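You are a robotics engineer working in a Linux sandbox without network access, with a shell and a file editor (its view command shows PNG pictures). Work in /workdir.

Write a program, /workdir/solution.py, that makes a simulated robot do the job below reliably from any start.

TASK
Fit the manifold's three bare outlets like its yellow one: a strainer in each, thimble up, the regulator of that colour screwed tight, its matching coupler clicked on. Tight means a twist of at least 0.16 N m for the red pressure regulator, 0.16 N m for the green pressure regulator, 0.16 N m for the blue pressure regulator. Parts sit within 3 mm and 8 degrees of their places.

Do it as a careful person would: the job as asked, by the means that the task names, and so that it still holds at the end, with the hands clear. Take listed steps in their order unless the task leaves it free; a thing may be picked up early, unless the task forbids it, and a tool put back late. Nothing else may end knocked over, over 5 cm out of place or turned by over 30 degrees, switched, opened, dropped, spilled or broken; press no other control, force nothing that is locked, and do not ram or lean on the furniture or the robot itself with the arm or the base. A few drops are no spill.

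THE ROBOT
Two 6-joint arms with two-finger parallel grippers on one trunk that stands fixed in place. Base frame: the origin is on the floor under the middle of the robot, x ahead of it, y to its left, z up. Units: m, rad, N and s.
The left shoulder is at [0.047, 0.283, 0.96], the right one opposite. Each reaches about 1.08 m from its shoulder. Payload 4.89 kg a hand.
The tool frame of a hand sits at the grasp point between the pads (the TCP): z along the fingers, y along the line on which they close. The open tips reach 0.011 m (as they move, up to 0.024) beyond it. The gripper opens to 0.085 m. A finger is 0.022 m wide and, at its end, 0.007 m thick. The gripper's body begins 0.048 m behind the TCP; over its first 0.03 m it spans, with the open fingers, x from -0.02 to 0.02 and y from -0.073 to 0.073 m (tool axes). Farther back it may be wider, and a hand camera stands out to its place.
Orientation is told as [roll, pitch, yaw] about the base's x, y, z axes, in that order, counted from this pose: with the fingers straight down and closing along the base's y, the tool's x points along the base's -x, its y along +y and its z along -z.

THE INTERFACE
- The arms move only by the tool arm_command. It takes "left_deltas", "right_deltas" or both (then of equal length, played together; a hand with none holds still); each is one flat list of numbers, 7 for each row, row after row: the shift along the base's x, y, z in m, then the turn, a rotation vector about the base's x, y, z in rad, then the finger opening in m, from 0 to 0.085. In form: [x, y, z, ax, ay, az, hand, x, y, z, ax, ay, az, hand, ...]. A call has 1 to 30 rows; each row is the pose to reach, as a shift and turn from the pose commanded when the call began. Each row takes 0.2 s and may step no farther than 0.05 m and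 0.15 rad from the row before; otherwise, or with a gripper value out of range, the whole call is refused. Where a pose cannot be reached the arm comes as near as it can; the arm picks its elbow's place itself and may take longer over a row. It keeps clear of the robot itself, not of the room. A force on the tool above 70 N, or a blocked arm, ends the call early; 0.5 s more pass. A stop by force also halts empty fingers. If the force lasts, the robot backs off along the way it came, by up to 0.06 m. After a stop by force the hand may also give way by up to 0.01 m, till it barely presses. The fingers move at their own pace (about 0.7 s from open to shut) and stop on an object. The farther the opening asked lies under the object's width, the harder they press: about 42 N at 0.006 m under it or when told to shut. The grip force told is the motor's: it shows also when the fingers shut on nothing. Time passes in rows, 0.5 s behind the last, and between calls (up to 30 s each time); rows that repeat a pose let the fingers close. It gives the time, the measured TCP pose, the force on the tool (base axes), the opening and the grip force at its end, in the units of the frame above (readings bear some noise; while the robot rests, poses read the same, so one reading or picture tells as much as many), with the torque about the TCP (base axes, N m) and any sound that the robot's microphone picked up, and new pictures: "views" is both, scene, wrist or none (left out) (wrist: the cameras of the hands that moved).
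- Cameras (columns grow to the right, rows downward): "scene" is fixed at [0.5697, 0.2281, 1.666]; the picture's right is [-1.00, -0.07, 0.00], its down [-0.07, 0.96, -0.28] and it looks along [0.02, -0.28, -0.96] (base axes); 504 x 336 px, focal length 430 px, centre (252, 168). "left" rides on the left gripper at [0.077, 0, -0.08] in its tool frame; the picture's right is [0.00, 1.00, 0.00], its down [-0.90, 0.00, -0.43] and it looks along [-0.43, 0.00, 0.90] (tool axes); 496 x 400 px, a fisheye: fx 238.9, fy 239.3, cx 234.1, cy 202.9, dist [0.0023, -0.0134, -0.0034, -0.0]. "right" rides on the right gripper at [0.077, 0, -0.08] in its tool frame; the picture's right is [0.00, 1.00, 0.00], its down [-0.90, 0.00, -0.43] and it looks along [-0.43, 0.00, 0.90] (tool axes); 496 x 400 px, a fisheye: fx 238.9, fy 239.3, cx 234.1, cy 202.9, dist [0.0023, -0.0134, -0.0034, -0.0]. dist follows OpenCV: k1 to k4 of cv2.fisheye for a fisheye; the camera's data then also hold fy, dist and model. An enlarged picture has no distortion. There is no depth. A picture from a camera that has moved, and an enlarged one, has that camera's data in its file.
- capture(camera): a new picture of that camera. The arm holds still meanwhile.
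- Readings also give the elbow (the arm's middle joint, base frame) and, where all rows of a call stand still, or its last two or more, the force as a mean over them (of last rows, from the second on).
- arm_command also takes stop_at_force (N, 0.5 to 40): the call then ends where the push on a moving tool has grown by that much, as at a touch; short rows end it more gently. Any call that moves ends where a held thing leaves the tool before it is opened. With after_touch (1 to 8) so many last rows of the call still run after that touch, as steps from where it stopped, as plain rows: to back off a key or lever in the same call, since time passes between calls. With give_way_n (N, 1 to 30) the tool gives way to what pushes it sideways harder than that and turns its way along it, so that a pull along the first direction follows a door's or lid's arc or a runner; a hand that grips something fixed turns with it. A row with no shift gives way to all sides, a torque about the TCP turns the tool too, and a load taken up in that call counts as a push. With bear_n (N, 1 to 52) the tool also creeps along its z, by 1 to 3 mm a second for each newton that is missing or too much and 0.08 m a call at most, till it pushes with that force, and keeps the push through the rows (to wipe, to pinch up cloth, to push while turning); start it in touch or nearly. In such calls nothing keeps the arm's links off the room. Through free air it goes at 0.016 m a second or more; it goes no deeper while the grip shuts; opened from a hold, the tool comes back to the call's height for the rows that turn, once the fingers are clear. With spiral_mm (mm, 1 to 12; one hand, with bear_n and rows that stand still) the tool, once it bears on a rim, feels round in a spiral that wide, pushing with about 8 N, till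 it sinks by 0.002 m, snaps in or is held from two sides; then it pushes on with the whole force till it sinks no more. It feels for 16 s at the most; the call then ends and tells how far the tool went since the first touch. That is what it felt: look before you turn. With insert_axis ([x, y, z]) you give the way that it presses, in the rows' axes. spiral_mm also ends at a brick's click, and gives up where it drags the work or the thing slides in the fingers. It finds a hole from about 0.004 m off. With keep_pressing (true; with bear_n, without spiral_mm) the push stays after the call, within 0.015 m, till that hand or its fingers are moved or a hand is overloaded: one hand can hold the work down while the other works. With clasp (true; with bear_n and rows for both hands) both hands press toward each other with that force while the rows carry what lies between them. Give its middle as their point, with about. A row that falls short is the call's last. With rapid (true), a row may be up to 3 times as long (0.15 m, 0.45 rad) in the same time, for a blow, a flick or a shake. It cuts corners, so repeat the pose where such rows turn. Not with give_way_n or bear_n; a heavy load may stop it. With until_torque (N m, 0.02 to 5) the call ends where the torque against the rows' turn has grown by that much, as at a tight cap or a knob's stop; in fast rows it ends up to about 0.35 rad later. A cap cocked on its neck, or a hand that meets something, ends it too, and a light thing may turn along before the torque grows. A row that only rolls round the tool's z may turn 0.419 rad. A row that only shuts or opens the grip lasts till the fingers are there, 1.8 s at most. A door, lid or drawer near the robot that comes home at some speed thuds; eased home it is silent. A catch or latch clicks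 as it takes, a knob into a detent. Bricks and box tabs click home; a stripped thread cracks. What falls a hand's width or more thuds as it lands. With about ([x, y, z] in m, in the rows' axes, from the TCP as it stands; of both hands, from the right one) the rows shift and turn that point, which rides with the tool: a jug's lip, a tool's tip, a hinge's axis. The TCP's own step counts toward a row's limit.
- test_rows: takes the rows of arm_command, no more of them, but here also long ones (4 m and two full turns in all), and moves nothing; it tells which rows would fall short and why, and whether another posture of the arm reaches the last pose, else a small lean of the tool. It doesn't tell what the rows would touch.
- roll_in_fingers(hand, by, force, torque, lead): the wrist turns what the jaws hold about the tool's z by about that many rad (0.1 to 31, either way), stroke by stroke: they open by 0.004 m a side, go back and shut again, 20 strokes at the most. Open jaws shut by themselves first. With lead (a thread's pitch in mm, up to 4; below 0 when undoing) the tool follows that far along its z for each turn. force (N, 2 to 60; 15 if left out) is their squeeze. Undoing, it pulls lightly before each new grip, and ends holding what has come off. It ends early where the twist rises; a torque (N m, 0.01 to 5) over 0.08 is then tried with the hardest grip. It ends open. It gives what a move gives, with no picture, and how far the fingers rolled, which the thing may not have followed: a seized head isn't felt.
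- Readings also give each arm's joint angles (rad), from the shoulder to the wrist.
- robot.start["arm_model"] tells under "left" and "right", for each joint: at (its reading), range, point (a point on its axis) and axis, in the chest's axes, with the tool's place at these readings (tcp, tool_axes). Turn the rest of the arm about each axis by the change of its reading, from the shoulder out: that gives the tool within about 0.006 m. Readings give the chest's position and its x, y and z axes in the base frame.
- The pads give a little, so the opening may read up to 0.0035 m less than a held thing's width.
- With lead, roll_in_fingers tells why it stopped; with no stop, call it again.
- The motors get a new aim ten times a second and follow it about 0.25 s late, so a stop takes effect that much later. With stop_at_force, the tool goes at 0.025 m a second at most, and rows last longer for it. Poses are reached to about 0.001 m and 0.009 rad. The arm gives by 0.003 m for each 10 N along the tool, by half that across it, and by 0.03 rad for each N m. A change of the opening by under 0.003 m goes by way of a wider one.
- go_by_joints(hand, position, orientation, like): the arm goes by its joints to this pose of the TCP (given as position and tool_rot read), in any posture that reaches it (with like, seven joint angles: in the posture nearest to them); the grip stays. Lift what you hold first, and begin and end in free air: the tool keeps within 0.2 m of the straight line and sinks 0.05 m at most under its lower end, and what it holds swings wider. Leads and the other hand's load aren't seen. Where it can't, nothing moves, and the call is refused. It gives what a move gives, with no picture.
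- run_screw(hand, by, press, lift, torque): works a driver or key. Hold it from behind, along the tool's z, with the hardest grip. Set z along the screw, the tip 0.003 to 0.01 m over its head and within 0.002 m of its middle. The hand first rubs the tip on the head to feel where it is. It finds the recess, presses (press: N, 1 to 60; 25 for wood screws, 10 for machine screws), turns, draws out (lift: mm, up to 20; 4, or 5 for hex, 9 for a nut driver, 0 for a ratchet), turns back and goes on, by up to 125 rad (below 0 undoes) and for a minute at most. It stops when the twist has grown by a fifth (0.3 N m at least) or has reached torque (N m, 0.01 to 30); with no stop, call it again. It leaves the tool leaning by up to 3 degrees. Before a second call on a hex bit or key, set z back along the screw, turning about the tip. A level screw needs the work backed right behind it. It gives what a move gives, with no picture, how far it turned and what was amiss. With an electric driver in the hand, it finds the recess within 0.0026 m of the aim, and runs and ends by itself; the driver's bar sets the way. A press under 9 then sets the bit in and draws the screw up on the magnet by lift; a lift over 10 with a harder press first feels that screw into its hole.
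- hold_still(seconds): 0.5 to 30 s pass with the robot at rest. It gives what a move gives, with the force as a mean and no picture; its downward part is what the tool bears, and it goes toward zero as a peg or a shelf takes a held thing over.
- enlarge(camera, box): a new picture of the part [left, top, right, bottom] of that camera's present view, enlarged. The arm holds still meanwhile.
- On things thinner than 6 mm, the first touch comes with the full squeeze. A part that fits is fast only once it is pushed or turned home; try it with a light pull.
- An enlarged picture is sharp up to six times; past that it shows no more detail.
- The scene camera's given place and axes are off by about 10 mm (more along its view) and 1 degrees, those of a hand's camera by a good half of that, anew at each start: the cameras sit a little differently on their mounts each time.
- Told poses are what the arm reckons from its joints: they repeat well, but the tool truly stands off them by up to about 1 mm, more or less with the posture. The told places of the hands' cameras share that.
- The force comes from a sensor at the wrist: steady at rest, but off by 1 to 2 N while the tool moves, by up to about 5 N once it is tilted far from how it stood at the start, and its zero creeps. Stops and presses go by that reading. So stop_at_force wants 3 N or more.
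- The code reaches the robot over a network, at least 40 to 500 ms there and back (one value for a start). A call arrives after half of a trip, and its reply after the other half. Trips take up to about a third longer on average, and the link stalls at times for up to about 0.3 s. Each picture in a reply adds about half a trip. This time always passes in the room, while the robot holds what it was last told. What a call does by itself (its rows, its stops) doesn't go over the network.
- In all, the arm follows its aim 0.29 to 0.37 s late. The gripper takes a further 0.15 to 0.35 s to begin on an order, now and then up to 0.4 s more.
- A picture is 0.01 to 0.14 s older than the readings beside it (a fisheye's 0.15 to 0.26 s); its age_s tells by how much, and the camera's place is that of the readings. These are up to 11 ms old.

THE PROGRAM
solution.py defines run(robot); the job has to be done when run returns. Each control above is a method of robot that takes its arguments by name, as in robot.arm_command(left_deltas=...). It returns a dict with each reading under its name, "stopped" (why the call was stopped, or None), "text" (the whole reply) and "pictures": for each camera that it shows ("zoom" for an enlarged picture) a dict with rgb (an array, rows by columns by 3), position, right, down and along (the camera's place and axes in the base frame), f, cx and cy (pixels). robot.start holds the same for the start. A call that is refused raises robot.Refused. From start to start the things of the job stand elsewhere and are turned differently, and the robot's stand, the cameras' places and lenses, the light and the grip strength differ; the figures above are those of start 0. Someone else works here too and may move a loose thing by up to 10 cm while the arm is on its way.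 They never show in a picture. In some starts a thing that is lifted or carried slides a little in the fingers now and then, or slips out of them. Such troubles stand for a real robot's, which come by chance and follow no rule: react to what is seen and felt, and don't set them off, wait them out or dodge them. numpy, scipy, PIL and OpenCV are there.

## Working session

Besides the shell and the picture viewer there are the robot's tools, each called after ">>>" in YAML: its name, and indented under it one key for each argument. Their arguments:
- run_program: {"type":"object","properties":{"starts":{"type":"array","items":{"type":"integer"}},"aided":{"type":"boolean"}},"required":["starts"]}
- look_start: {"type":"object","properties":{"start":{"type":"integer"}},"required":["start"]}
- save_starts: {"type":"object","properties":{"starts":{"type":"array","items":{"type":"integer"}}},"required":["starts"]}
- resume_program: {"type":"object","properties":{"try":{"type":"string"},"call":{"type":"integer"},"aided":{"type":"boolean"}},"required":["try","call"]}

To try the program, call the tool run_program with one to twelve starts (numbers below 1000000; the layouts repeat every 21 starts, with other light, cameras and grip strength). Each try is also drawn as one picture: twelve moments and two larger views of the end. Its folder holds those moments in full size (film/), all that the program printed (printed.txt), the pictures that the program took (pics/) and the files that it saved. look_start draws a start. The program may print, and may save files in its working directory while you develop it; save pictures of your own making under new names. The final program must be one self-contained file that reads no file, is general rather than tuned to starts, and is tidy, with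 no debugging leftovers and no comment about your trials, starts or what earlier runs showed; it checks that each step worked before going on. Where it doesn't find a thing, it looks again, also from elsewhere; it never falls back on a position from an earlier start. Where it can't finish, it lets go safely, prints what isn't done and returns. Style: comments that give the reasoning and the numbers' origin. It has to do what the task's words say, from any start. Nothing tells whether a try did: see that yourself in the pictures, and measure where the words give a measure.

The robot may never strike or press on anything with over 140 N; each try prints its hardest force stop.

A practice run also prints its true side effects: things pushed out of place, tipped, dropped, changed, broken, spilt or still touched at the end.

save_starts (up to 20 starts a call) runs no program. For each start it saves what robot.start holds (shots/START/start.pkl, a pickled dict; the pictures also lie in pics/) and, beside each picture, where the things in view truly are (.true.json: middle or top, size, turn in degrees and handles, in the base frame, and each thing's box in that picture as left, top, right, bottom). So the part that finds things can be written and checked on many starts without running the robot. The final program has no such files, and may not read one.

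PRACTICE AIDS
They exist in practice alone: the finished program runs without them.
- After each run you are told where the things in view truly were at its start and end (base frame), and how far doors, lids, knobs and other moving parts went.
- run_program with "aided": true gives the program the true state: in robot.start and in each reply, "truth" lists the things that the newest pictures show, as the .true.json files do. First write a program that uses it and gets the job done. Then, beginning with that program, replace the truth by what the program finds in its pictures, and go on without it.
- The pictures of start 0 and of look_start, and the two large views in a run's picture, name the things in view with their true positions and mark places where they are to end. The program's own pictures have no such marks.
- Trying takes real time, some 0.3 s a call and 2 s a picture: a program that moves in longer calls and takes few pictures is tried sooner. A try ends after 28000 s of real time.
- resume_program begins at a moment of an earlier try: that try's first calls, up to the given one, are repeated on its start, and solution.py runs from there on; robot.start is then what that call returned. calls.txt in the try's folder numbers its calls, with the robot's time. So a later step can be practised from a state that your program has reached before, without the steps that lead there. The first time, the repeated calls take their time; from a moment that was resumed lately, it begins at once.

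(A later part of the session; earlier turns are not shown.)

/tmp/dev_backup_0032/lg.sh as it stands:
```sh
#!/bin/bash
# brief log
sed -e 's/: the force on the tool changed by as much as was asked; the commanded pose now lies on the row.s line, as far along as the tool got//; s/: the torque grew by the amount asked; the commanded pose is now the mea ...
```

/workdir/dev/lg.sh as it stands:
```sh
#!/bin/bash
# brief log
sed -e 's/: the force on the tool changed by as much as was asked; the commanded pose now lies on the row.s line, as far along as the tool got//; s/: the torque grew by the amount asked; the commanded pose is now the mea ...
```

```bash
cd /workdir; dev/lg.sh 024_start8 | awk '/^\[ *(3[4-9][0-9]|4[0-9][0-9]|5[01][0-9])\./' | grep -v "] look \|== recover\|check_load \[\|settled\|free spot" | cut -c1-200 | head -90
```

```text
[ 343.0 #212]    close pic 212 green regulator [714.  237.9 720.5] ax s0.77 c0.96 d[-0.5  0.5 -0. ]
[ 348.6 #214]     {'saf': 6} -> None [0.7137, 0.2381, 0.7626] F [0.53, 0.03, 0.37] T [0.0, 0.05, 0.01] w 0.0424
[ 350.5 #215]    held [-0.0526  0.     42.1542] [-0.005 -0.    -1.   ] w 0.032 33.3
[ 350.5 #215] == insert ['left', 'green', -0.51]
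[ 353.3 #216]     {} -> None ['heard: thud'] [0.8083, 0.0371, 0.8758] F [0.6, 1.1, 0.3] T [-0.16, 0.07, 0.02] w 0.038
[ 353.3 #216] PRINT DROP green regulator [0.808 0.037 0.876]
[ 355.7 #217] TROUBLE in insert the part slipped out of the fingers
[ 355.7 #217] TROUBLE in fit the part slipped out of the fingers
[ 355.7 #217] PRINT The regulator for the green outlet: the part slipped out of the fingers.
[ 357.5 #218] === FIT red regulator [ 770.9 -168.4  720.5] ax s0.76 -> red left cost 1.4 h18 tilt 0.20 aside 0 yaws 0.01 0.40
[ 357.5 #218] == pick ['red regulator [ 770.9 -168.4  720.5] ax s0.76', 'left cost 1.4 h18 tilt 0.20 aside 0 yaws 0.01 0.40']
[ 361.1 #221]    close pic 221 red regulator [ 771.1 -168.7  720.5] ax s0.81 c0.96 d[ 0.2 -0.4 -0. ]
[ 366.6 #223]     {'saf': 6} -> None [0.7659, -0.1683, 0.7647] F [0.69, 0.14, 0.09] T [-0.05, 0.09, 0.01] w 0.042
[ 368.5 #224]    held [ 3.7293  0.     44.3031] [-0.1997 -0.     -0.9799] w 0.0316 32.5
[ 368.5 #224] == insert ['left', 'red', 0.39]
[ 372.4 #225] PRINT DROP red regulator [0.82  0.073 0.879]
[ 374.5 #226] TROUBLE in insert the part slipped out of the fingers
[ 376.3 #227] == review ['regulator', 'red']
[ 377.7 #229]    close pic 229 red regulator [824.   79.2 782.4] ax[-0.01  0.03  1.  ] s0.08 c0.33 d[-0.2  3.9  0. ]
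[ 380.2 #231]    close pic 231 red regulator [823.   71.7 782.4] ax[-0.04 -0.02  1.  ] s0.14 c0.38 d[-1.1 -3.6  0. ]
[ 384.7 #233]    close pic 233 red regulator [821.2  81.  782.4] ax[-0.01 -0.02  1.  ] s0.14 c0.45 d[-3.   5.7  0. ]
[ 384.7 #233] TROUBLE in review it is not on its outlet
[ 384.7 #233] TROUBLE in fit it is not on its outlet
[ 384.7 #233] PRINT The regulator for the red outlet: it is not on its outlet.
[ 386.8 #234] == search [(<<run_path>.Shape object at 0x7f5ff3e84e10>, 'red')]
[ 389.6 #238]    exam pic 238 red regulator [704.2 -81.9 738.4] ax[ 0.55  0.83 -0.05] s0.70 c0.94 d[-1.2  0.9 -0.4] | red regulator [700.5 -79.1 737.6] ax[ 0.68  0.73 -0.02] s0.33 c0.92 d[ 1.4 -0.1 -1
[ 389.6 #239]    exam pic 239 red coupler [742.1  42.5 720.5] ax s0.55 c0.82 d[-1.2  0.  -0. ] | red strainer [738.1  45.5 720.5] ax s0.22 c0.58 d[-0.4 -0.6 -0. ] | red regulator [742.1  44.  720.5] a
[ 389.6 #240] PRINT relay red regulator [704.2 -81.9 738.4] ax[ 0.55  0.83 -0.05] s0.70
[ 389.6 #240] == relay ['red regulator [704.2 -81.9 738.4] ax[ 0.55  0.83 -0.05] s0.70']
[ 389.6 #240] == pick ['red regulator [704.2 -81.9 738.4] ax[ 0.55  0.83 -0.05] s0.70', 'left cost 4.1 h26 tilt 0.35 aside 0 yaws -2.16 -2.16']
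[ 397.8 #243]    close pic 243 red regulator [703.3 -80.9 738.4] ax[ 0.55  0.83 -0.05] s0.74 c0.94 d[-0.9  1.  -0. ]
[ 402.6 #245]     {'saf': 6} -> None [0.7227, -0.0517, 0.7561] F [0.87, 0.22, 0.43] T [0.0, 0.05, -0.03] w 0.0424
[ 404.6 #246]    held [-26.7576   0.      28.7013] [ 0.9542 -0.     -0.2992] w 0.0316 33.5
[ 404.6 #246] == put_down ['left']
[ 413.6 #249]    check_load pic 249 red regulator [673.9  97.1 740.6] ax[-0.08 -0.13  0.99] s0.63 c0.88 d[-0.2 -1.1 -2.6]
[ 413.6 #249]    held [-28.6305  -0.      30.8421] [ 0.9475  0.     -0.3196] w 0.0316
[ 415.9 #250]     {'saf': 4} -> stopped in row 6 [0.6808, 0.1106, 0.7616] F [2.9, 0.5, -0.2] T [0.06, 0.13, -0.33] w 0.0316
[ 415.9 #250]    let go at red regulator [673.6  98.2 722. ] ax[-0.07 -0.13  0.99] s0.63 F [ 2.9  0.5 -0.2]
[ 421.8 #255]    exam pic 255 red regulator [673.9  96.5 720.5] ax s0.84 c0.96 d[-0.4  0.2 -0. ] | red coupler [680.7  95.8 720.5] ax s0.10 c0.67 d[-1.6  0.3 -0. ] | red strainer [669.6  97.2 720.5] a
[ 421.8 #256] === FIT red regulator [673.9  96.5 720.5] ax s0.84 -> red left cost 0.3 h18 tilt 0.00 aside 0 yaws 0.01 0.79
[ 421.8 #256] == pick ['red regulator [673.9  96.5 720.5] ax s0.84', 'left cost 0.3 h18 tilt 0.00 aside 0 yaws 0.01 0.79']
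[ 425.5 #259]    close pic 259 red regulator [673.8  97.  720.5] ax s0.82 c0.96 d[-0.1  0.5 -0. ]
[ 431.0 #261]     {'saf': 6} -> None [0.674, 0.0972, 0.762] F [0.53, 0.45, 0.53] T [-0.07, 0.07, 0.0] w 0.0416
[ 433.0 #262]    held [ 0.3056  0.     41.6547] [ 0.002 -0.    -1.   ] w 0.0316 32.8
[ 433.0 #262] == insert ['left', 'red', 0.79]
[ 436.2 #264]    check_load pic 264 red regulator [823.8  75.3 834.2] ax s0.68 c0.89 d[ 0.1  0.2 -0.3]
[ 436.2 #264]    held [ 0.0973  0.     41.9229] [ 0.0057 -0.     -1.    ] w 0.0316
[ 436.2 #265]    close pic 265 red outlet [824.7  75.  787.5] ax s0.62 c0.83 d[ 0.6 -0.3 -0. ]
[ 442.0 #268]     {'saf': 6} -> stopped in row 7 [0.8252, 0.0739, 0.8309] F [0.6, -0.2, 1.6] T [-0.13, -0.01, 0.0] w 0.0316
[ 443.2 #269]     {'saf': 6} -> stopped in row 3 [0.825, 0.074, 0.8308] F [0.5, -0.9, 2.4] T [-0.04, -0.01, 0.0] w 0.0316
[ 458.0 #270]     {'bear_n': 8, 'spiral_mm': 4, 'insert_axis': [0, 0, -1]} -> None [0.8343, 0.0698, 0.8315] F [0.87, -0.84, 7.9] T [0.1, 0.1, 0.0] w 0.0316 ['the left tool went since the first touch: 
[ 458.0 #270] == insert ['left', 'red', 0.79]
[ 461.2 #273]    check_load pic 273 red regulator [820.9  72.2 834.9] ax[0.12 0.09 0.99] s0.77 c0.90 d[ 0.2  0.6 -0. ] | red regulator [821.3  72.5 835.1] ax[0.08 0.06 0.99] s0.43 c0.87 d[-2.8 -2.5 -2
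[ 461.2 #273]    held [ 4.3157  0.     41.6266] [-0.14   -0.     -0.9901] w 0.0316
[ 461.2 #274]    close pic 274 red outlet [824.8  74.9 787.4] ax s0.55 c0.83 d[ 0.6 -0.4 -0.1]
[ 470.7 #279]     {'saf': 6} -> stopped in row 5 [0.8242, 0.0732, 0.8421] F [1.2, 0.6, 0.9] T [-0.15, 0.13, 0.0] w 0.0316
[ 471.9 #280]     {'saf': 6} -> stopped in row 3 [0.8239, 0.073, 0.8419] F [0.9, 0.3, 2.1] T [-0.13, 0.01, 0.0] w 0.0316
[ 479.3 #281]     {'bear_n': 8, 'spiral_mm': 4, 'insert_axis': [0, 0, -1]} -> stopped in row 3: it sank and bears again, or is held from two sides; the commanded pose is now the measured one [0.8294, 
[ 479.3 #281] TROUBLE in fit it did not go in
[ 479.3 #281] PRINT The regulator for the red outlet: it did not go in.
[ 479.3 #281] == put_down ['left']
[ 483.2 #283]    check_load pic 283 red regulator [674.4  98.7 740.4] ax s0.76 c0.91 d[0.2 0.  0.2]
[ 483.2 #283]    held [ 4.0993  0.     41.4539] [-0.1423 -0.     -0.9898] w 0.0316
[ 485.7 #284]     {'saf': 4} -> stopped in row 7 [0.6733, 0.0986, 0.7617] F [0.0, 0.4, 0.9] T [-0.07, -0.02, 0.0] w 0.0316
[ 485.7 #284]    let go at red regulator [675.1  98.5 720.1] ax s0.76 F [0.  0.4 0.9]
[ 489.9 #289]    exam pic 289 red regulator [674.7  98.2 720.5] ax s0.85 c0.96 d[-0.4  0.2 -0. ] | red coupler [681.2  97.5 720.5] ax s0.12 c0.68 d[-1.8  0.2  0. ] | red strainer [670.5  98.6 720.5] a
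[ 489.9 #291]    exam pic 291 red strainer [873.8  91.9 731.2] ax[ 0.56  0.79 -0.25] s0.20 c0.51 d[-1.  -0.3  0.2] | red strainer [868.   93.9 728.5] ax[-0.72  0.43  0.54] s0.15 c0.60 d[-3.9  3.3 -2.6
[ 489.9 #291] === FIT red regulator [674.7  98.2 720.5] ax s0.85 -> red left cost 0.3 h18 tilt 0.00 aside 0 yaws 0.01 0.79
[ 489.9 #291] == pick ['red regulator [674.7  98.2 720.5] ax s0.85', 'left cost 0.3 h18 tilt 0.00 aside 0 yaws 0.01 0.79']
[ 495.0 #294]    close pic 294 red regulator [674.7  98.2 720.5] ax s0.82 c0.96 d[-0. -0. -0.]
[ 500.6 #296]     {'saf': 6} -> None [0.6746, 0.0977, 0.7628] F [0.24, 0.8, 1.01] T [-0.11, 0.04, 0.01] w 0.0416
[ 502.4 #297]    held [ 0.0042  0.     42.4517] [-0.002 -0.    -1.   ] w 0.0316 32.9
[ 502.4 #297] == insert ['left', 'red', 0.79]
[ 505.6 #299]    check_load pic 299 red regulator [824.   75.1 834.5] ax s0.69 c0.88 d[-0.   0.1 -0. ]
[ 505.6 #299]    held [-0.0343  0.     42.4932] [-0.0039 -0.     -1.    ] w 0.0316
[ 505.6 #300]    close pic 300 red outlet [824.8  75.3 787.7] ax s0.91 c0.95 d[ 0.6 -0.   0.1]
[ 517.0 #306]     {'saf': 6} -> stopped in row 8 [0.8244, 0.0752, 0.8245] F [0.2, 0.5, 1.1] T [-0.07, 0.01, 0.0] w 0.0316
[ 517.0 #306]    let go at red regulator [824.7  75.4 782. ] ax s0.69 F [0.2 0.5 1.1]
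[ 518.7 #307] == review ['regulator', 'red']
```

```bash
cd /workdir; ls; ls dev; wc -l dev/p*.py; cat dev/build.sh; cat dev/p1_see.py
```

```text
dev
pics
runs
shots
solution.py
start0
base.py
base2.py
build.sh
core.py
debug.py
ed.py
exp_drop.py
fit0.py
grip.py
lay.pkl
lay.py
lg.sh
mont.py
off.py
p1_see.py
p2_hand.py
p3_bench.py
p4_job.py
p5_run.py
t1.py
t2.py
t3.py
t4.py
t5.py
t6.py
x_out.npy
  446 dev/p1_see.py
  340 dev/p2_hand.py
   99 dev/p3_bench.py
  654 dev/p4_job.py
   13 dev/p5_run.py
 1552 total
#!/bin/bash
cd /workdir/dev
cat p1_see.py p2_hand.py p3_bench.py p4_job.py p5_run.py > core.py
if [ "$1" = final ]; then cp core.py ../solution.py; else cat core.py debug.py $1 > ../solution.py; fi
python3 -m pyflakes core.py 2>/dev/null; python3 -c "import runpy; runpy.run_path('../solution.py')" && wc -l core.py
"""Fit the manifold's three bare outlets like its yellow one.

The program finds the manifold, calibrates each hand camera on its outlets and
then sets the three strainers, screws down the three regulators and clicks on
the three couplers.  Every part is a body of revolution, so one matcher finds
it on the bench, in the fingers and in its seat.  Units: m, rad, N; the tables
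of sizes are in mm.
"""
import itertools
from dataclasses import dataclass, replace
from functools import lru_cache

import cv2
import numpy as np
from scipy.optimize import least_squares
from scipy.spatial.transform import Rotation

MM = 0.001
UP = np.array([0.0, 0.0, 1.0])
CIRCLE = np.array([[np.cos(a), np.sin(a), 0.0] for a in np.arange(32) * np.pi / 16])
COLOURS = ("red", "green", "blue")


# ------------------------------------------------------------------- shapes

class Shape:
    """A body of revolution, given by the corners (radius, height, marks) of its section.

    Marks: "e", the corner shows as an edge; "w", the wall up to the next corner
    shows as an outline; "c", that wall has the part's colour.
    """

    def __init__(self, name, corners):
        self.name = name
        self.section = np.array([corner[:2] for corner in corners]) * MM
        self.marks = [corner[2] for corner in corners]
        self.radius, self.height = self.section.max(axis=0)
        self.walls = [i for i in range(len(corners) - 1)
                      if corners[i + 1][1] > corners[i][1]]
        painted = [self.section[i:i + 2, 1] for i in self.walls if "c" in self.marks[i]]
        self.paint_height = (np.min(painted) + np.max(painted)) / 2

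    def contains(self, radius, height):
        inside = np.zeros(radius.shape, bool)
        for (r0, h0), (r1, h1) in zip(self.section, self.section[1:]):
            if h0 != h1:
                crossing = r0 + (height - h0) * (r1 - r0) / (h1 - h0)
                inside ^= ((h0 > height) != (h1 > height)) & (radius < crossing)
        return inside

    def contour(self, eye):
        """Points and tangents of the edges that an eye sees, all in the shape's frame."""
        def ring(radius, height, angles):
            return np.stack(np.broadcast_arrays(
                radius * np.cos(angles), radius * np.sin(angles), height), axis=-1)

        points, tangents = [], []
        for i, (radius, height) in enumerate(self.section):
            if "e" in self.marks[i]:
                angles = np.arange(0, 2 * np.pi, 1.2 * MM / radius)
                points.append(ring(radius, height, angles))
                tangents.append(ring(1.0, 0.0, angles + np.pi / 2))
            if "w" in self.marks[i]:
                widening, rise = self.section[i + 1] - self.section[i]
                cosine = (radius + widening / rise * (eye[2] - height)) / np.hypot(*eye[:2])
                steps = np.arange(0.6 * MM, rise, 1.2 * MM) / rise
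                for side in (-1, 1) if abs(cosine) < 1 else ():
                    angle = np.arctan2(eye[1], eye[0]) + side * np.arccos(cosine)
                    points.append(ring(radius + widening * steps, height + rise * steps, angle))
                    tangents.append(np.tile(ring(widening / rise, 1.0, angle), (len(steps), 1)))
        points, tangents = np.vstack(points), np.vstack(tangents)
        sight = unit(eye - points)[:, None] * np.geomspace(0.4 * MM, 80 * MM, 30)[:, None]
        sight += points[:, None]
        hidden = self.contains(np.hypot(sight[..., 0], sight[..., 1]) + 0.02 * MM, sight[..., 2])
        seen = ~hidden.any(axis=1)
        return points[seen], tangents[seen]


# The sections were measured by triangulation in enlarged pictures, to about 0.1 mm.
STRAINER = Shape("strainer", [
    (0, 0, ""), (9.5, 0, "ewc"), (9.5, 6, "e"), (6.8, 6, "c"), (6.8, 7, "ew"), (6.8, 19, "w"),
    (4.6, 22, "e"), (0, 22, "")])
REGULATOR = Shape("regulator", [
    (0, 0, ""), (17.5, 0, "ew"), (17.5, 12.3, "e"), (16, 12.3, "ewc"), (16, 38, "ewc"),
    (11, 42.7, "e"), (10.5, 42.7, ""), (10.5, 45.2, ""), (7.95, 45.2, "w"), (7.95, 57, "e"),
    (7.95, 59, "ew"), (7.95, 61, ""), (6, 64.5, ""), (0, 64.5, "")])
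COUPLER = Shape("coupler", [
    (0, 0, ""), (14, 0, "ewc"), (14, 20, "ec"), (13, 21, ""), (12, 21, "ew"), (12, 28.6, "ew"),
    (5.7, 33.6, "w"), (5.7, 43, "w"), (4.8, 48.7, "e"), (3.5, 48.7, "e"), (0, 48.7, "")])
# An outlet's height counts from its rim: coloured collar, threaded spigot, counterbore.
OUTLET = Shape("outlet", [
    (0, -21.2, ""), (18, -21.2, "ewc"), (18, -12.3, "e"), (13, -12.3, "ew"), (13, 0, "e"),
    (10, 0, "e"), (10, -5.2, ""), (5.85, -5.2, "e"), (0, -5.2, "")])


@dataclass(frozen=True)
class WayIn:
    """The heights of a part's foot over the outlet's rim on the way to its place, found by touch."""
    entry: float        # where it first comes down over something
    inside: float       # a foot lower than this has found the way in
    rest: float         # where its own weight leaves it
    home: float


WAYS = {STRAINER: WayIn(*np.array([0, -2.5, -5.1, -5.1]) * MM),
        REGULATOR: WayIn(*np.array([17, -2.5, -5.2, -10.2]) * MM),
        COUPLER: WayIn(*np.array([54.3, 50, 43.3, 34.5]) * MM)}
# A part that has fallen over rests on two of its rims, so its axis slopes by one of these angles.
LYING_SLOPES = {STRAINER: [-0.205], REGULATOR: [-0.058], COUPLER: [0.0, -0.23]}
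THREAD_TURN = 6 * np.pi     # from where a regulator rests to its seat
OUTLET_SPACING = 72 * MM
RIM_OVER_BENCH = 67 * MM
USUAL_BENCH = 0.72      # a workbench's height: it only aims the first look, then it is measured


@dataclass(eq=False)
class Body:
    """A shape somewhere: foot is the middle of its base, axis points to its top."""
    shape: Shape
    colour: str
    foot: np.ndarray
    axis: np.ndarray
    score: float = 0.0

    def at(self, height):
        return self.foot + height * self.axis

    def frame(self):
        # Any direction that no resting part points along will do to fix the turn about the axis.
        across = unit(np.cross(self.axis, [0.6, 0.48, 0.64]))
        return np.column_stack([across, np.cross(self.axis, across), self.axis])

    def upright(self):
        return self.axis[2] > 0.9

    def rights_itself(self):
        """Whether it would rock on to its foot if let go; its weight acts at about 0.4 of its height."""
        return np.arccos(min(self.axis[2], 1)) < 0.8 * np.arctan(self.shape.radius / (0.4 * self.shape.height))

    def kind(self):
        return self.shape, self.colour

    def rings(self):
        """Points round the body, one ring for each corner of its section."""
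        radii, heights = self.shape.section.T[:, :, None, None]
        return self.foot + radii * (CIRCLE @ self.frame().T) + heights * self.axis

    def slices(self):
        """The body as convex pieces, each given by its corner points."""
        rings = self.rings()
        return [rings[i:i + 2].reshape(-1, 3) for i in self.shape.walls]

    def columns(self):
        """Upright columns (x, y, radius, top) that hold the body between them."""
        radii, heights = self.shape.section.T
        centres = self.foot + heights[:, None] * self.axis
        return np.column_stack([centres[:, :2], radii, centres[:, 2] + radii * np.hypot(*self.axis[:2])])


def unit(vectors):
    return vectors / np.linalg.norm(vectors, axis=-1, keepdims=True)


def level(heading):
    return np.array([np.cos(heading), np.sin(heading), 0.0])


def turn(vector):
    return Rotation.from_rotvec(vector).as_matrix()


def wrapped(angle):
    return (angle + np.pi) % (2 * np.pi) - np.pi


def apart(a, b):
    """The distance of two points as seen from above."""
    return float(np.hypot(a[0] - b[0], a[1] - b[1]))


def resting(shape, colour, bench, middle, heading=0.0, slope=np.pi / 2):
    """A body on the bench, its coloured middle over a point and its axis at a slope above level."""
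    axis = np.cos(slope) * level(heading) + np.sin(slope) * UP
    foot = np.array([middle[0], middle[1], 0.0]) - shape.paint_height * axis
    foot[2] = bench + np.max(shape.section @ [np.cos(slope), -np.sin(slope)])
    return Body(shape, colour, foot, axis)


# ----------------------------------------------------------------- pictures

WOOD = np.array([1.16, 1.0, 0.84])      # the bench's red, green and blue in neutral light
ROOM = np.array([1.09, 1.0, 0.90])      # the same for bench and floor together


def gains_for(pixels, wanted):
    """Channel gains that take a camera's colour cast out, from pixels of a known colour."""
    pixels = pixels.reshape(-1, 3).astype(float)
    pixels = pixels[(pixels.min(axis=1) > 45) & (pixels.max(axis=1) < 235)]
    if len(pixels) < 100:
        return np.ones(3)
    return wanted / np.median(pixels / pixels[:, 1:2], axis=0)


class Camera:
    """The camera of a picture; mount is its offset and turn from the place that is told."""

    def __init__(self, picture, mount=np.zeros(6)):
        self.picture = picture
        self.focal = np.array([picture["f"], picture.get("fy", picture["f"])])
        self.centre = np.array([picture["cx"], picture["cy"]])
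        self.fisheye = picture.get("model") == "fisheye"
        self.size = np.array(picture["rgb"].shape[1::-1])
        self.place(mount)

    def place(self, mount):
        told = np.column_stack([self.picture[key] for key in ("right", "down", "along")])
        self.eye = self.picture["position"] + told @ mount[:3]
        self.axes = told @ turn(mount[3:])

    def bend(self, angle):
        return angle * np.polyval([*self.picture["dist"][::-1], 1.0], angle ** 2)

    def project(self, points):
        local = (points - self.eye) @ self.axes
        if self.fisheye:
            off = np.maximum(np.hypot(local[..., 0], local[..., 1]), 1e-9)
            stretch = self.bend(np.minimum(np.arctan2(off, local[..., 2]), 1.6)) / off
        else:
            stretch = 1 / np.maximum(local[..., 2], 1e-3)
        return self.centre + self.focal * local[..., :2] * stretch[..., None]

    def point_at(self, pixel, height):
        """Where a pixel's ray meets a level plane; None if it runs too flat to tell."""
        plane = (np.asarray(pixel) - self.centre) / self.focal
        if self.fisheye:
            angles = np.linspace(0, 1.5, 150)
            bent = max(np.hypot(*plane), 1e-9)
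            plane = plane / bent * np.tan(np.interp(bent, self.bend(angles), angles))
        ray = unit(self.axes @ [*plane, 1.0])
        return self.eye + ray * (height - self.eye[2]) / ray[2] if ray[2] < -0.3 else None

    def scale(self, point):
        """Pixels to the metre at a point."""
        side = unit(np.cross(point - self.eye, self.axes[:, 1]))
        return np.linalg.norm(self.project(point + side * MM) - self.project(point)) / MM

    def draw(self, canvas, points, value, corner=0):
        """Fills the outline of a convex solid on a canvas that begins at a corner pixel."""
        pixels = np.clip(self.project(points), -2e4, 2e4) - corner - 0.5
        hull = cv2.convexHull(np.round(pixels * 8).astype(np.int32))
        cv2.fillConvexPoly(canvas, hull, value, shift=3)


class View(Camera):
    """A picture with its colours set right, its paints from 0 to 1 and a mask of what is in view."""

    def __init__(self, picture, mount=np.zeros(6), gains=None):
        super().__init__(picture, mount)
        gains = gains_for(picture["rgb"], ROOM) if gains is None else gains
        self.rgb = cv2.GaussianBlur((picture["rgb"] * gains).astype(np.float32), (0, 0), 0.8)
        self.clear = np.zeros(self.rgb.shape[:2], np.float32)
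        self.clear[2:-2, 2:-2] = 1
        r, g, b = cv2.split(self.rgb + 6)       # the 6 keeps the grain of black from counting

        def excess(high, low, start, full):
            return np.clip(((high - low) / (high + low) - start) / (full - start), 0, 1)

        # Each ramp starts past what wood and grey reach and ends at the paint in shadow.
        self.paint = {"red": excess(r, g, 0.13, 0.24),
                      "green": excess(g, np.maximum(r, b), 0.015, 0.09),
                      "blue": excess(b, r, 0.07, 0.19),
                      "yellow": excess(g, b, 0.19, 0.32) * (1 - excess(r, g, 0.16, 0.24)) * (r > g)}

    def cover(self, solids, margin=1):
        """Masks convex solids, and a margin of pixels round them, as hiding the view."""
        canvas = np.zeros(self.clear.shape, np.uint8)
        for points in solids:
            self.draw(canvas, points, 1)
        self.clear[widen(canvas, margin) > 0] = 0

    def share_seen(self, body):
        """How much of a body's length is in clear view."""
        heights = np.linspace(0, body.shape.height, 12)[None, :, None]
        return sample(self.clear, self.project(body.at(heights))).mean()

    def silhouette(self, body, corner, side):
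        """A window of the picture with 1 where the body shows and 2 where its colour does."""
        canvas = np.zeros((side, side), np.uint8)
        eye_height = (self.eye - body.foot) @ body.axis
        farness = [abs(body.shape.section[i:i + 2, 1].mean() - eye_height) for i in body.shape.walls]
        slices = body.slices()
        for n in np.argsort(farness)[::-1]:
            self.draw(canvas, slices[n], 1 + ("c" in body.shape.marks[body.shape.walls[n]]), corner)
        return canvas


def sample(image, pixels):
    """An image's values at a two-dimensional array of pixels; 0 outside of it."""
    pixels = (pixels - 0.5).astype(np.float32)
    return cv2.remap(image, pixels[..., 0], pixels[..., 1], cv2.INTER_LINEAR)


def widen(mask, pixels):
    side = 2 * int(round(pixels)) + 1
    return cv2.dilate(mask.astype(np.uint8), cv2.getStructuringElement(cv2.MORPH_ELLIPSE, (side, side)))


def match_colour(view, body, span):
    """Slides a body level by up to `span` to where its colour fits best; scores 0 to 1."""
    middle = body.at(body.shape.paint_height)
    pixel, scale = view.project(middle), view.scale(middle)
    if (np.abs(pixel - view.size / 2) > view.size / 2).any():
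        return replace(body, score=0.0)
    half, slack = int(scale * (body.shape.radius + 18 * MM)), int(scale * span) + 1
    corner = np.round(pixel).astype(int) - half
    drawn = view.silhouette(body, corner, 2 * half)
    wanted = (drawn == 2).astype(np.float32)
    # The colour must be missing on the body's other faces and on a band round the painted one.
    judged = np.maximum(widen(wanted, 3 * MM * scale), drawn > 0).astype(np.float32)
    shift = np.float32([[1, 0, slack - corner[0]], [0, 1, slack - corner[1]]])

    def overlap(image, template):
        window = cv2.warpAffine(image, shift, (2 * (half + slack),) * 2, flags=cv2.INTER_NEAREST)
        return np.maximum(cv2.matchTemplate(window, template, cv2.TM_CCORR), 0)

    paint, area = view.paint[body.colour] * view.clear, wanted.sum() + 1
    shown = np.maximum(overlap(view.clear, wanted), 0.6 * area)
    likeness = overlap(paint, wanted) / np.sqrt(shown * (overlap(paint ** 2, judged) + 0.03 * area))
    _, score, _, best = cv2.minMaxLoc(likeness)
    moved = view.point_at(pixel + best - slack, middle[2])
    if moved is None:
        return replace(body, score=0.0)
    return replace(body, foot=body.foot + moved - middle, score=score)


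class Trace:
    """The picture's edges that lie within `span` of a body's contour."""

    def __init__(self, view, body, span):
        frame = body.frame()
        points, tangents = body.shape.contour((view.eye - body.foot) @ frame)
        placed = body.foot + points @ frame.T
        pixels = view.project(placed)
        along = view.project(placed + 0.1 * MM * tangents @ frame.T) - pixels + 1e-9
        keep = sample(view.clear, pixels[None])[0] > 0.9
        self.view, self.scale = view, view.scale(body.at(body.shape.paint_height))
        self.tried = max(int(keep.sum()), len(keep) // 2)
        keep[0] |= not keep.any()
        points, pixels, normals = points[keep], pixels[keep], unit(along[keep, ::-1] * [-1, 1])

        reach = np.ceil(max(2.0, span * self.scale))
        steps = np.arange(-reach - 1, reach + 1.1, 0.5)
        colours = sample(view.rgb, pixels[:, None] + normals[:, None] * steps[:, None])
        slope = np.linalg.norm(colours[:, 2:] - colours[:, :-2], axis=2)
        before, here, after = slope[:, :-2], slope[:, 1:-1], slope[:, 2:]
        steps = steps[2:-2]
        # An edge has to stand out from the grain, which is about 2 grey levels a pixel.
        peaks = (here >= before) & (here > after) & (here > 3.0)
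        best = np.argmax(peaks * here * np.exp(-0.5 * (steps / reach) ** 2), axis=1)
        rows = np.arange(len(best))
        bulge = np.minimum(before - 2 * here + after, -1e-6)
        offsets = steps[best] + 0.25 * ((before - after) / bulge)[rows, best]
        found = peaks[rows, best]
        self.points, self.normals = points[found], normals[found]
        self.edges = (pixels + normals * offsets[:, None])[found]

    def misses(self, body):
        """How far the body's contour lies from the edges, in mm."""
        pixels = self.view.project(body.foot + self.points @ body.frame().T)
        return ((pixels - self.edges) * self.normals).sum(axis=1) / self.scale / MM

    def support(self, body):
        """The share of the contour that has an edge right on it."""
        near = max(0.3, 0.8 / self.scale / MM)
        return np.count_nonzero(np.abs(self.misses(body)) < near) / self.tried


def match_edges(view, build, spreads):
    """Fits build(x), a body with x = 0 as first guess, to the edges; spreads is x's prior doubt."""
    x, spreads = np.zeros(len(spreads)), np.asarray(spreads)
    for span in (1.6, 1.0, 0.6):
        trace = Trace(view, build(x), span * MM)
        x = least_squares(lambda x: np.r_[trace.misses(build(x)), 0.3 * x / spreads], x,
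                          loss="cauchy", f_scale=span / 4, x_scale=spreads, max_nfev=8).x
    return replace(build(x), score=trace.support(build(x)))


def match_pose(view, body, rise=0.01 * MM, lean=1e-4):
    """Edge fit of a body whose place is in doubt, and its height and lean by as much as given."""
    middle = body.at(body.shape.paint_height)

    def build(x):
        axis = turn(body.frame()[:, :2] @ x[3:]) @ body.axis
        return replace(body, foot=middle + x[:3] - body.shape.paint_height * axis, axis=axis)

    return match_edges(view, build, [5 * MM, 5 * MM, rise, lean, lean])


def match(view, body, span, **doubts):
    """Finds a body by its colour, then by its edges; the score is the product of both fits."""
    guess = match_colour(view, body, span)
    if guess.score < 0.3:
        return replace(body, score=0.0)
    found = match_pose(view, guess, **doubts)
    return replace(found, score=found.score * guess.score)


def find_manifold(view, bench):
    """The best row of a yellow stack and three coloured collars: its score and its outlets."""
    step, corner = 4 * MM, np.array([0.1, -1.0])
    grid = corner + step * np.mgrid[:275, :500].transpose(1, 2, 0)

    def from_above(image, height, blur):
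        pixels = view.project(np.dstack([grid, np.full(grid.shape[:2], bench + height)]))
        return cv2.GaussianBlur(sample(image, pixels), (0, 0), blur / step)

    collar = RIM_OVER_BENCH + OUTLET.paint_height
    # A collar fills a quarter or more of the spot round its axis; more than that adds nothing.
    collars = {colour: np.minimum(from_above(view.paint[colour], collar, 11 * MM) * 4, 1)
               for colour in COLOURS}
    stack = np.prod([from_above(view.paint["yellow"], collar + rise, 9 * MM)
                     for rise in (0, 0.03, 0.06)], axis=0) ** (1 / 3)
    red, _, blue = cv2.split(view.rgb + 6)
    grey = np.clip(1.5 - np.abs(np.log(red / blue)) / 0.18, 0, 1)
    pipe = from_above(grey, collar / 2, 6 * MM)

    cells = np.argwhere(stack > 0.15)[:, None]
    if not 0 < len(cells) < 20000:
        return 0.0, []
    headings = np.radians(np.arange(0, 360, 1.5))
    way = np.column_stack([np.cos(headings), np.sin(headings)]) * OUTLET_SPACING / step

    def along(image, places):
        return sample(image, (cells + places * way)[..., ::-1] + 0.5)

    common = np.sqrt(along(stack, 0)) * (0.2 + sum(along(pipe, n) for n in (0.5, 1.5, 2.5)) / 3)
    best = (0.0, [])
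    for order in itertools.permutations(COLOURS):
        score = common * np.prod([along(collars[colour], n + 1) for n, colour in enumerate(order)], axis=0)
        cell, heading = np.unravel_index(score.argmax(), score.shape)
        if score.max() > best[0]:
            places = corner + step * (cells[cell] + np.arange(4)[:, None] * way[heading])
            outlets = [Body(OUTLET, colour, np.array([*place, bench + RIM_OVER_BENCH]), UP)
                       for colour, place in zip(("yellow", *order), places)]
            best = (float(score.max()), outlets)
    return best
```

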